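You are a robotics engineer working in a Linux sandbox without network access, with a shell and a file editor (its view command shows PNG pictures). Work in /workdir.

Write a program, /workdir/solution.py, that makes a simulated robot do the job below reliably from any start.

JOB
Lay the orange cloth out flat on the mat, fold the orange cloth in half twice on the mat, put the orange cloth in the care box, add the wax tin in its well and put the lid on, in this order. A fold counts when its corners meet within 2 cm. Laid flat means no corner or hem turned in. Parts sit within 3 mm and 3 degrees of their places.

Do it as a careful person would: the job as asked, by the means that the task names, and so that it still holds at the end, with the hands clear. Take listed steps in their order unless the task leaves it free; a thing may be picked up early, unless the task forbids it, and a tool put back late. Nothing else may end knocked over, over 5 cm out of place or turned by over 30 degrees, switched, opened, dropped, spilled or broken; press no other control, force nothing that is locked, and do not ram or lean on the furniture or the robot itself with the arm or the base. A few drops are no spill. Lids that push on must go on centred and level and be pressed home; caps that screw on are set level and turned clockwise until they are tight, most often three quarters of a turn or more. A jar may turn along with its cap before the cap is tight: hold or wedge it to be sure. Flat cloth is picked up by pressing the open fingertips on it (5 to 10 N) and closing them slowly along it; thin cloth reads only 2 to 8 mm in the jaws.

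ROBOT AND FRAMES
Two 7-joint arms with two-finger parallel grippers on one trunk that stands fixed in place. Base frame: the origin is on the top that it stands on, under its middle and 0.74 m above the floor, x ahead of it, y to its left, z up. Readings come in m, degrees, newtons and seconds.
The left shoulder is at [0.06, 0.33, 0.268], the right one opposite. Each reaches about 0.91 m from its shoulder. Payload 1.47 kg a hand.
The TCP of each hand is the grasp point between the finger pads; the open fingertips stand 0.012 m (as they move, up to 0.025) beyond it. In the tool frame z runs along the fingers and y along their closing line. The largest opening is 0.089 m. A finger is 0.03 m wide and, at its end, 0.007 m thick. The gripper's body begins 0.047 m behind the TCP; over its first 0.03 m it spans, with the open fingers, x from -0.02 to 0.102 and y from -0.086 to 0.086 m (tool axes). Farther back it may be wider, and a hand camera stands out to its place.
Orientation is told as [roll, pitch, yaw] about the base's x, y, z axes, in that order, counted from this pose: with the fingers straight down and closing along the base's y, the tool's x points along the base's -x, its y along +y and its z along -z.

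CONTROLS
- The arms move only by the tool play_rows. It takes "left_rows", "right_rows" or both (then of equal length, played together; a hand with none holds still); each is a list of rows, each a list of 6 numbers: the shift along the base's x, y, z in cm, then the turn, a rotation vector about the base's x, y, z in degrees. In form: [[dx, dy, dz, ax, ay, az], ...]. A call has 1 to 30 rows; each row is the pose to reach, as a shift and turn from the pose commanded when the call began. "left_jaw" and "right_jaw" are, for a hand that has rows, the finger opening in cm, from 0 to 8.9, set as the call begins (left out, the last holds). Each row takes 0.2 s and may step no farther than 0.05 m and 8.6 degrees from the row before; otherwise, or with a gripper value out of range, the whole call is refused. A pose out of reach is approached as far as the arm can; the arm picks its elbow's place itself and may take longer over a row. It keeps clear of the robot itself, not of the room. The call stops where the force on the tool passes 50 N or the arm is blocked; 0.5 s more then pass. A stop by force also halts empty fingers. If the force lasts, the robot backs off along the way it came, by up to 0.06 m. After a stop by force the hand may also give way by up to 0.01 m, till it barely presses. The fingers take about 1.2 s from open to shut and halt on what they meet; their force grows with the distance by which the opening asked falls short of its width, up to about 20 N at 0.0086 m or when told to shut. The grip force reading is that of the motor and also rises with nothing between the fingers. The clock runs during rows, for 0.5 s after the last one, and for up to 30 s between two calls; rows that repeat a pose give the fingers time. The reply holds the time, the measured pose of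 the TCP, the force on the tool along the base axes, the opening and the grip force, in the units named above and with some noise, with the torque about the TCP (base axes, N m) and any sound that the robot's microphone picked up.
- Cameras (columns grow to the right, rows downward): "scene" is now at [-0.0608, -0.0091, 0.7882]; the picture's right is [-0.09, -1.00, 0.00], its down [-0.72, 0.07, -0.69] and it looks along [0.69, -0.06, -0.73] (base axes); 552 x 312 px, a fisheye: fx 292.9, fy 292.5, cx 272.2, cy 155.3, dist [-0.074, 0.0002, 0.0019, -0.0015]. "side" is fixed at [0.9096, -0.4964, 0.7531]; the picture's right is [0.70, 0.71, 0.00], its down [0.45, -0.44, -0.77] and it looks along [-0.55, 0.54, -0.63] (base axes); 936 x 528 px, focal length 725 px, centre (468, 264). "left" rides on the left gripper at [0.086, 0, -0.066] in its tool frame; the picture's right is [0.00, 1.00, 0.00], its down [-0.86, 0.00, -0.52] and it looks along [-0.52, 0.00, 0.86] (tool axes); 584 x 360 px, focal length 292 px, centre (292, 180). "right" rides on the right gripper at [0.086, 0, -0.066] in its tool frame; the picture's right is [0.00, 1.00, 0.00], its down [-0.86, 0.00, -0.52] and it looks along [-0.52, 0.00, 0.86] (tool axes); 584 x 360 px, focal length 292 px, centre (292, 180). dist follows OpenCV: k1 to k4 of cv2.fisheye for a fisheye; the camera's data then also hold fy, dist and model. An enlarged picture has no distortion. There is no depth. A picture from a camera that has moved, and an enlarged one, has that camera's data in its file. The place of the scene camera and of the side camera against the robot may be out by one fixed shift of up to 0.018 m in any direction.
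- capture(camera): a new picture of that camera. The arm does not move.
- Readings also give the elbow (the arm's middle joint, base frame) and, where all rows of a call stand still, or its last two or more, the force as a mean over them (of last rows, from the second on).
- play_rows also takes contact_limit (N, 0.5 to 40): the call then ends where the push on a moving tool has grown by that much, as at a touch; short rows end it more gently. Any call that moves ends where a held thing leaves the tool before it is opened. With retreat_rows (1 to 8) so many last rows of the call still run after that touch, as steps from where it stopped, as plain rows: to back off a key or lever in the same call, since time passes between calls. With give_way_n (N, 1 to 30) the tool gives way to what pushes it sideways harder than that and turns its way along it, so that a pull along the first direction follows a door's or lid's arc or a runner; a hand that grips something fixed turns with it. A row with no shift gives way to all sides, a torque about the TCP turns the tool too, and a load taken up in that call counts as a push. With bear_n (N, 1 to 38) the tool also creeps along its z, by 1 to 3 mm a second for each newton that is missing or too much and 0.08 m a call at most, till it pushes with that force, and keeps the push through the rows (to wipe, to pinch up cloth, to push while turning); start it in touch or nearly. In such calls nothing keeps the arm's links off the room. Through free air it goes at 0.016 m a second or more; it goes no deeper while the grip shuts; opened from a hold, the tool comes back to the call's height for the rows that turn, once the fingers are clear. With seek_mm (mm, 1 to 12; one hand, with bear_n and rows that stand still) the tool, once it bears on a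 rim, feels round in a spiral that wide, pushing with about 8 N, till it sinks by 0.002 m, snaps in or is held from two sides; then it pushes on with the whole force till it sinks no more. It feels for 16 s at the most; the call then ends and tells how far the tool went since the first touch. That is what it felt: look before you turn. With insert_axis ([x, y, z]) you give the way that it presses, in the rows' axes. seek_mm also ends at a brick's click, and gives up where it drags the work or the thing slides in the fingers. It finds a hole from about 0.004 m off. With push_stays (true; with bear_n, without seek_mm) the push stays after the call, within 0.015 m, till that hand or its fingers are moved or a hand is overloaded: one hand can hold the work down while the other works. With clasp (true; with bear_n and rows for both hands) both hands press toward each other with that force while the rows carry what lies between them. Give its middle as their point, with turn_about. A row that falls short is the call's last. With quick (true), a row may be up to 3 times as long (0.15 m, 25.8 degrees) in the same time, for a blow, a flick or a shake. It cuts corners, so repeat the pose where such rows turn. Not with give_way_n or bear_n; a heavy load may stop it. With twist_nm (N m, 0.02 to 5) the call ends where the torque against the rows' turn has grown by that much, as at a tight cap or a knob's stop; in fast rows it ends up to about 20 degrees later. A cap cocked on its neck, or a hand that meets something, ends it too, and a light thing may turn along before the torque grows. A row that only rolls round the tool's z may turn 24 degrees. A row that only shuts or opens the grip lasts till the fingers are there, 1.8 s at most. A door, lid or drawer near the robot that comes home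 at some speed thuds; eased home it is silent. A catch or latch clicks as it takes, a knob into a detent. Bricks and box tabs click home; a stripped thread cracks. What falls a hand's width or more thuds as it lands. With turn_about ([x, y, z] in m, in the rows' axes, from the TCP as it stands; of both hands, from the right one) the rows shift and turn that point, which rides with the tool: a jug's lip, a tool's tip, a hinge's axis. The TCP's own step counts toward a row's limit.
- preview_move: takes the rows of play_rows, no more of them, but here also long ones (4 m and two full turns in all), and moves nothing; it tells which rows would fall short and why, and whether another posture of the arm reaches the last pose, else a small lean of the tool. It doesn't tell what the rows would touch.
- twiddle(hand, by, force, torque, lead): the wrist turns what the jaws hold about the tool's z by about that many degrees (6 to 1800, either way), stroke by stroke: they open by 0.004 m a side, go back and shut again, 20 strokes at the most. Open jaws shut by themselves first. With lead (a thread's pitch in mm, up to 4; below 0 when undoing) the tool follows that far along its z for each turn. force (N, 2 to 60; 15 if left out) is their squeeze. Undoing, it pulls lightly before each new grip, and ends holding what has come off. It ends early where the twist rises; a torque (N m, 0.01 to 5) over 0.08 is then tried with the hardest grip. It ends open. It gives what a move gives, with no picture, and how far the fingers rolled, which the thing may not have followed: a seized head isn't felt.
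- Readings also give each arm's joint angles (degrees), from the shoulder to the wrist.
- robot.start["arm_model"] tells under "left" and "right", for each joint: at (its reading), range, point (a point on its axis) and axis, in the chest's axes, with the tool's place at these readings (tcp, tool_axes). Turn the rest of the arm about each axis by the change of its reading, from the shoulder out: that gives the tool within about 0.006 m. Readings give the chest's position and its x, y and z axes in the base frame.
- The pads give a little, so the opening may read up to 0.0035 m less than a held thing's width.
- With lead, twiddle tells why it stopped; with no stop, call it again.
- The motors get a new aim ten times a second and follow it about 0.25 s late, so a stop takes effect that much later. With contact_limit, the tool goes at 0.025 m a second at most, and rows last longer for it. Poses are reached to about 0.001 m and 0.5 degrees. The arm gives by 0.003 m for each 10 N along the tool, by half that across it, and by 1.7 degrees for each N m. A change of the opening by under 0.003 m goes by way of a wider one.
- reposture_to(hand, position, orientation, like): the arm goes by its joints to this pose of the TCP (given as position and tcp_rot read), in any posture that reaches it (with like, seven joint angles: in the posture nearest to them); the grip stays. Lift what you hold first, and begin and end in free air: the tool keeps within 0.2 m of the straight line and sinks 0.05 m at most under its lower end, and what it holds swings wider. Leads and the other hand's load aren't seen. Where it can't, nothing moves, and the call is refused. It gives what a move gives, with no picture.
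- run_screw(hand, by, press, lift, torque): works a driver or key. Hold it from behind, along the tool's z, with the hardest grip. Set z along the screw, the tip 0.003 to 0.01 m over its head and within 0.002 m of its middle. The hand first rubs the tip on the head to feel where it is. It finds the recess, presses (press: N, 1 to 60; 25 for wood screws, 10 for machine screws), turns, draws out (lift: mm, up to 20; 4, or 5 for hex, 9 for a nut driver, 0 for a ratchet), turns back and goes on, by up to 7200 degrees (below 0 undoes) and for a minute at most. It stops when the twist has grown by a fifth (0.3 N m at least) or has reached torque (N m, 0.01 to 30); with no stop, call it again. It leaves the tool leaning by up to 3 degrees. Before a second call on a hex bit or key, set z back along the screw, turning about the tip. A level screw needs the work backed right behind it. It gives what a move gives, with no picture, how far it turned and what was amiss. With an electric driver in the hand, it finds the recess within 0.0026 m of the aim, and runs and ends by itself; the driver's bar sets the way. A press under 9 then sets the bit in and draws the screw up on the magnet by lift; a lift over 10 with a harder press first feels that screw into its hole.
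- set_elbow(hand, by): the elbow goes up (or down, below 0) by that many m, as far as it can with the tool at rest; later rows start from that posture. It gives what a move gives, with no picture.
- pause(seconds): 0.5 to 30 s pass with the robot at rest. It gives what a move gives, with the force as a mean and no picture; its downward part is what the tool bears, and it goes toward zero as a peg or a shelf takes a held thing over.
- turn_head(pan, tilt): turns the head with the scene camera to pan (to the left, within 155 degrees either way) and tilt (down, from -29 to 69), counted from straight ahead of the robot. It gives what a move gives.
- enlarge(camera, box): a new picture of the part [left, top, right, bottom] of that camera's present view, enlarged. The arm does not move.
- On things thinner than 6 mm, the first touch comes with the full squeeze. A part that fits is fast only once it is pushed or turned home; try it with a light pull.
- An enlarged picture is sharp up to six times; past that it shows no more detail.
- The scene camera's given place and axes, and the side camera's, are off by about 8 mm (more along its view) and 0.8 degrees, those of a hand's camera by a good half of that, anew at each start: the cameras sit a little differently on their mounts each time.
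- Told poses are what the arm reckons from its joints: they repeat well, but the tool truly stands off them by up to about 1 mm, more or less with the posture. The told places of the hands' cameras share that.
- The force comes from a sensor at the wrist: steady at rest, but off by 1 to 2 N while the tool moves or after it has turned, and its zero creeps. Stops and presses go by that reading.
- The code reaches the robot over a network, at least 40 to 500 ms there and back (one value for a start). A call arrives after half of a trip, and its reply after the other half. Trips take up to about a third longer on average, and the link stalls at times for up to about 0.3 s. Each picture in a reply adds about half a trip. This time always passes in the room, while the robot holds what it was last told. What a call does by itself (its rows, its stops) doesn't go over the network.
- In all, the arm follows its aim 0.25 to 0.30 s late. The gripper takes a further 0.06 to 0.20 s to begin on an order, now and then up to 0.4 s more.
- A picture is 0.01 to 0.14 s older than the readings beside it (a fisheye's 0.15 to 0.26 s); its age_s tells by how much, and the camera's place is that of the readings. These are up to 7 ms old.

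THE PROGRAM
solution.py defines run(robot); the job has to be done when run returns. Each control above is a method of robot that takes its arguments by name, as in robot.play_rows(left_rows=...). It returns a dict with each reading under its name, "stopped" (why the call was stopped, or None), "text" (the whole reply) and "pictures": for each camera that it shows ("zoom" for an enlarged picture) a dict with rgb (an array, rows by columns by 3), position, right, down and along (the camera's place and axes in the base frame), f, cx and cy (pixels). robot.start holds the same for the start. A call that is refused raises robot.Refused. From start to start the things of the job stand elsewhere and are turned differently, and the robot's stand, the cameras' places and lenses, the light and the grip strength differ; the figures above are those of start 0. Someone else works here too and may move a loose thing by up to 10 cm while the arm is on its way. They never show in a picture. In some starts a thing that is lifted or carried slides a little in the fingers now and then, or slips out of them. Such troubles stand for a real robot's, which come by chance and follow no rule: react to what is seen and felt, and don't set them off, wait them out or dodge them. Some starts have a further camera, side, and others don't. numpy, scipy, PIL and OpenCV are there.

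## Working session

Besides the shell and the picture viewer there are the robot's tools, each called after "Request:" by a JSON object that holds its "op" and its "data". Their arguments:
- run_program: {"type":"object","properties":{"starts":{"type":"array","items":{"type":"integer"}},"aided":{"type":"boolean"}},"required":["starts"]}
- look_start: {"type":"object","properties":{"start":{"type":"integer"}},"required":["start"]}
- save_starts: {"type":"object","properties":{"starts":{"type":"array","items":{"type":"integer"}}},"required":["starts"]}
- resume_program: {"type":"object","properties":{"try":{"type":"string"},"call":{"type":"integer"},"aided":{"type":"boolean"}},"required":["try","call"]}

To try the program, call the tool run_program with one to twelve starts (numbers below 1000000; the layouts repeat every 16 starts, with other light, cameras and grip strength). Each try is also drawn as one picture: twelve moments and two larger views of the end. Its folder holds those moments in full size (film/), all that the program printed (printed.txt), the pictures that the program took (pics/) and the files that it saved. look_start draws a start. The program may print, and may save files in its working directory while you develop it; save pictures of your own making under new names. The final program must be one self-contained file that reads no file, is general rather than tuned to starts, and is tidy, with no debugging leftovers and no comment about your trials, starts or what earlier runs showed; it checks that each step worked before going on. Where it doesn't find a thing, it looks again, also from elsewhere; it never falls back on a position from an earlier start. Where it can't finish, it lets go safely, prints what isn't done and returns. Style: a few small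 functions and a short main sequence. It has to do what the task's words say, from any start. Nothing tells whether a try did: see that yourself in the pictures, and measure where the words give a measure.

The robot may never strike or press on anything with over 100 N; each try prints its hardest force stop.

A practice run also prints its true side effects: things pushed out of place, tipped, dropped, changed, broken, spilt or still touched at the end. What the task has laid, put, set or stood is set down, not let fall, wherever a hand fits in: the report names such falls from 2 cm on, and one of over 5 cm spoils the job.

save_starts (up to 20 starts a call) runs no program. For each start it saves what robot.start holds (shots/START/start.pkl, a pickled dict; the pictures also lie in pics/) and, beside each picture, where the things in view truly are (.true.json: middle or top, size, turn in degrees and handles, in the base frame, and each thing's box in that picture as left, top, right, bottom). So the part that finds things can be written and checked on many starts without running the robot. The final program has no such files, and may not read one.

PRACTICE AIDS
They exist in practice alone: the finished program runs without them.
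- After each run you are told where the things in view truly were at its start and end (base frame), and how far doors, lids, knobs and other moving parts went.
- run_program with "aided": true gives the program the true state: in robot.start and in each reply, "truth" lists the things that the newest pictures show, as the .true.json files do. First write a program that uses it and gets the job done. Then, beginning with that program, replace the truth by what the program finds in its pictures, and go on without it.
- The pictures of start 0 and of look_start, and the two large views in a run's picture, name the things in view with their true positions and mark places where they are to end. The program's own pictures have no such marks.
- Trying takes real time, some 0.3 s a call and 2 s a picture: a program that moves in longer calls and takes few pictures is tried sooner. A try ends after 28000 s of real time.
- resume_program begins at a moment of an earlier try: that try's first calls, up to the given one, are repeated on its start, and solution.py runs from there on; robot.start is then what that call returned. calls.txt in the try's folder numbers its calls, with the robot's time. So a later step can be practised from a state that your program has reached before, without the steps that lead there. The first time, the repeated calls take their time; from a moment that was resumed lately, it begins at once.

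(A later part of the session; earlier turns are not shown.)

View /workdir/tmp/well.png

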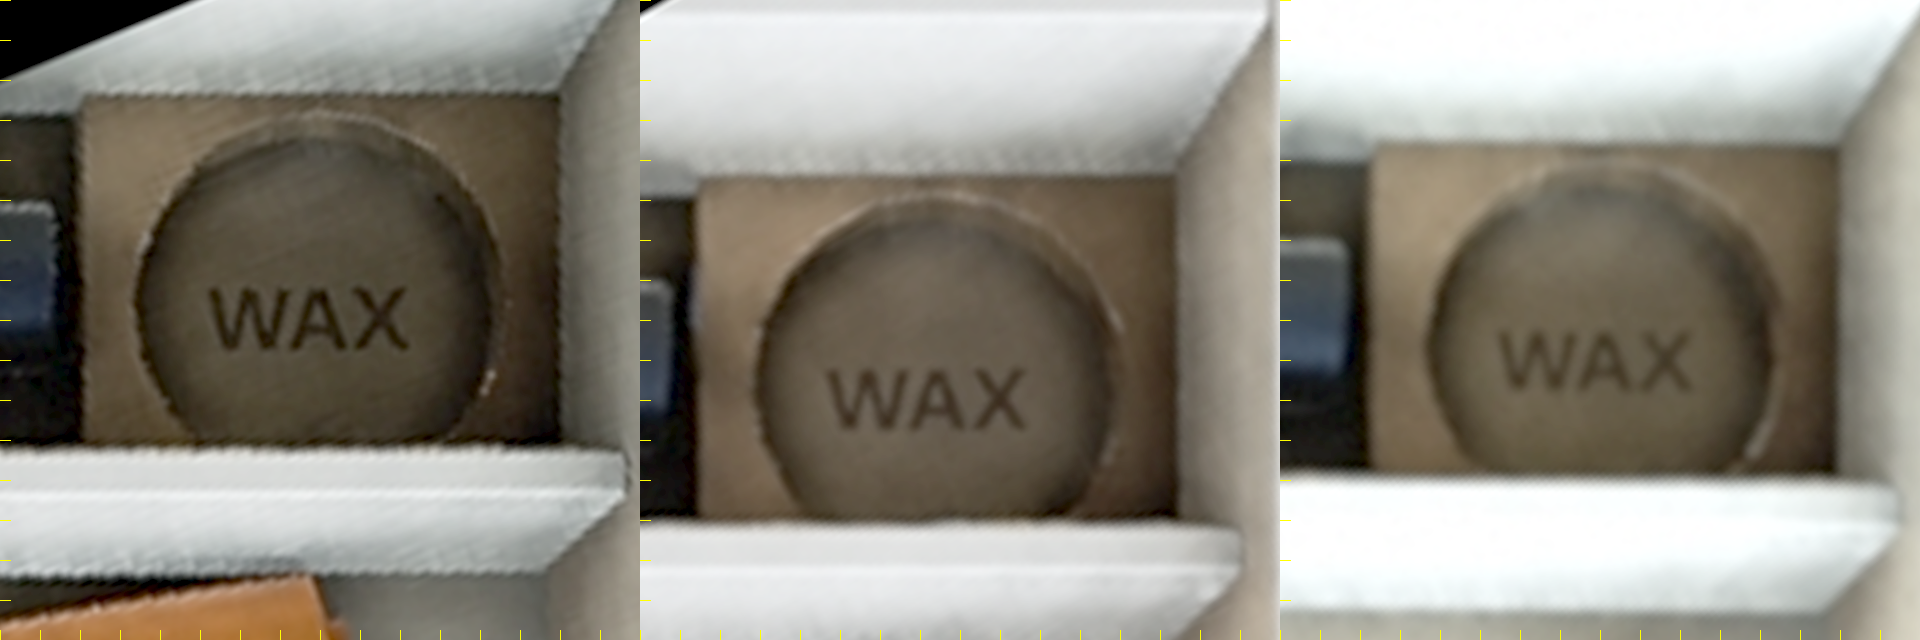

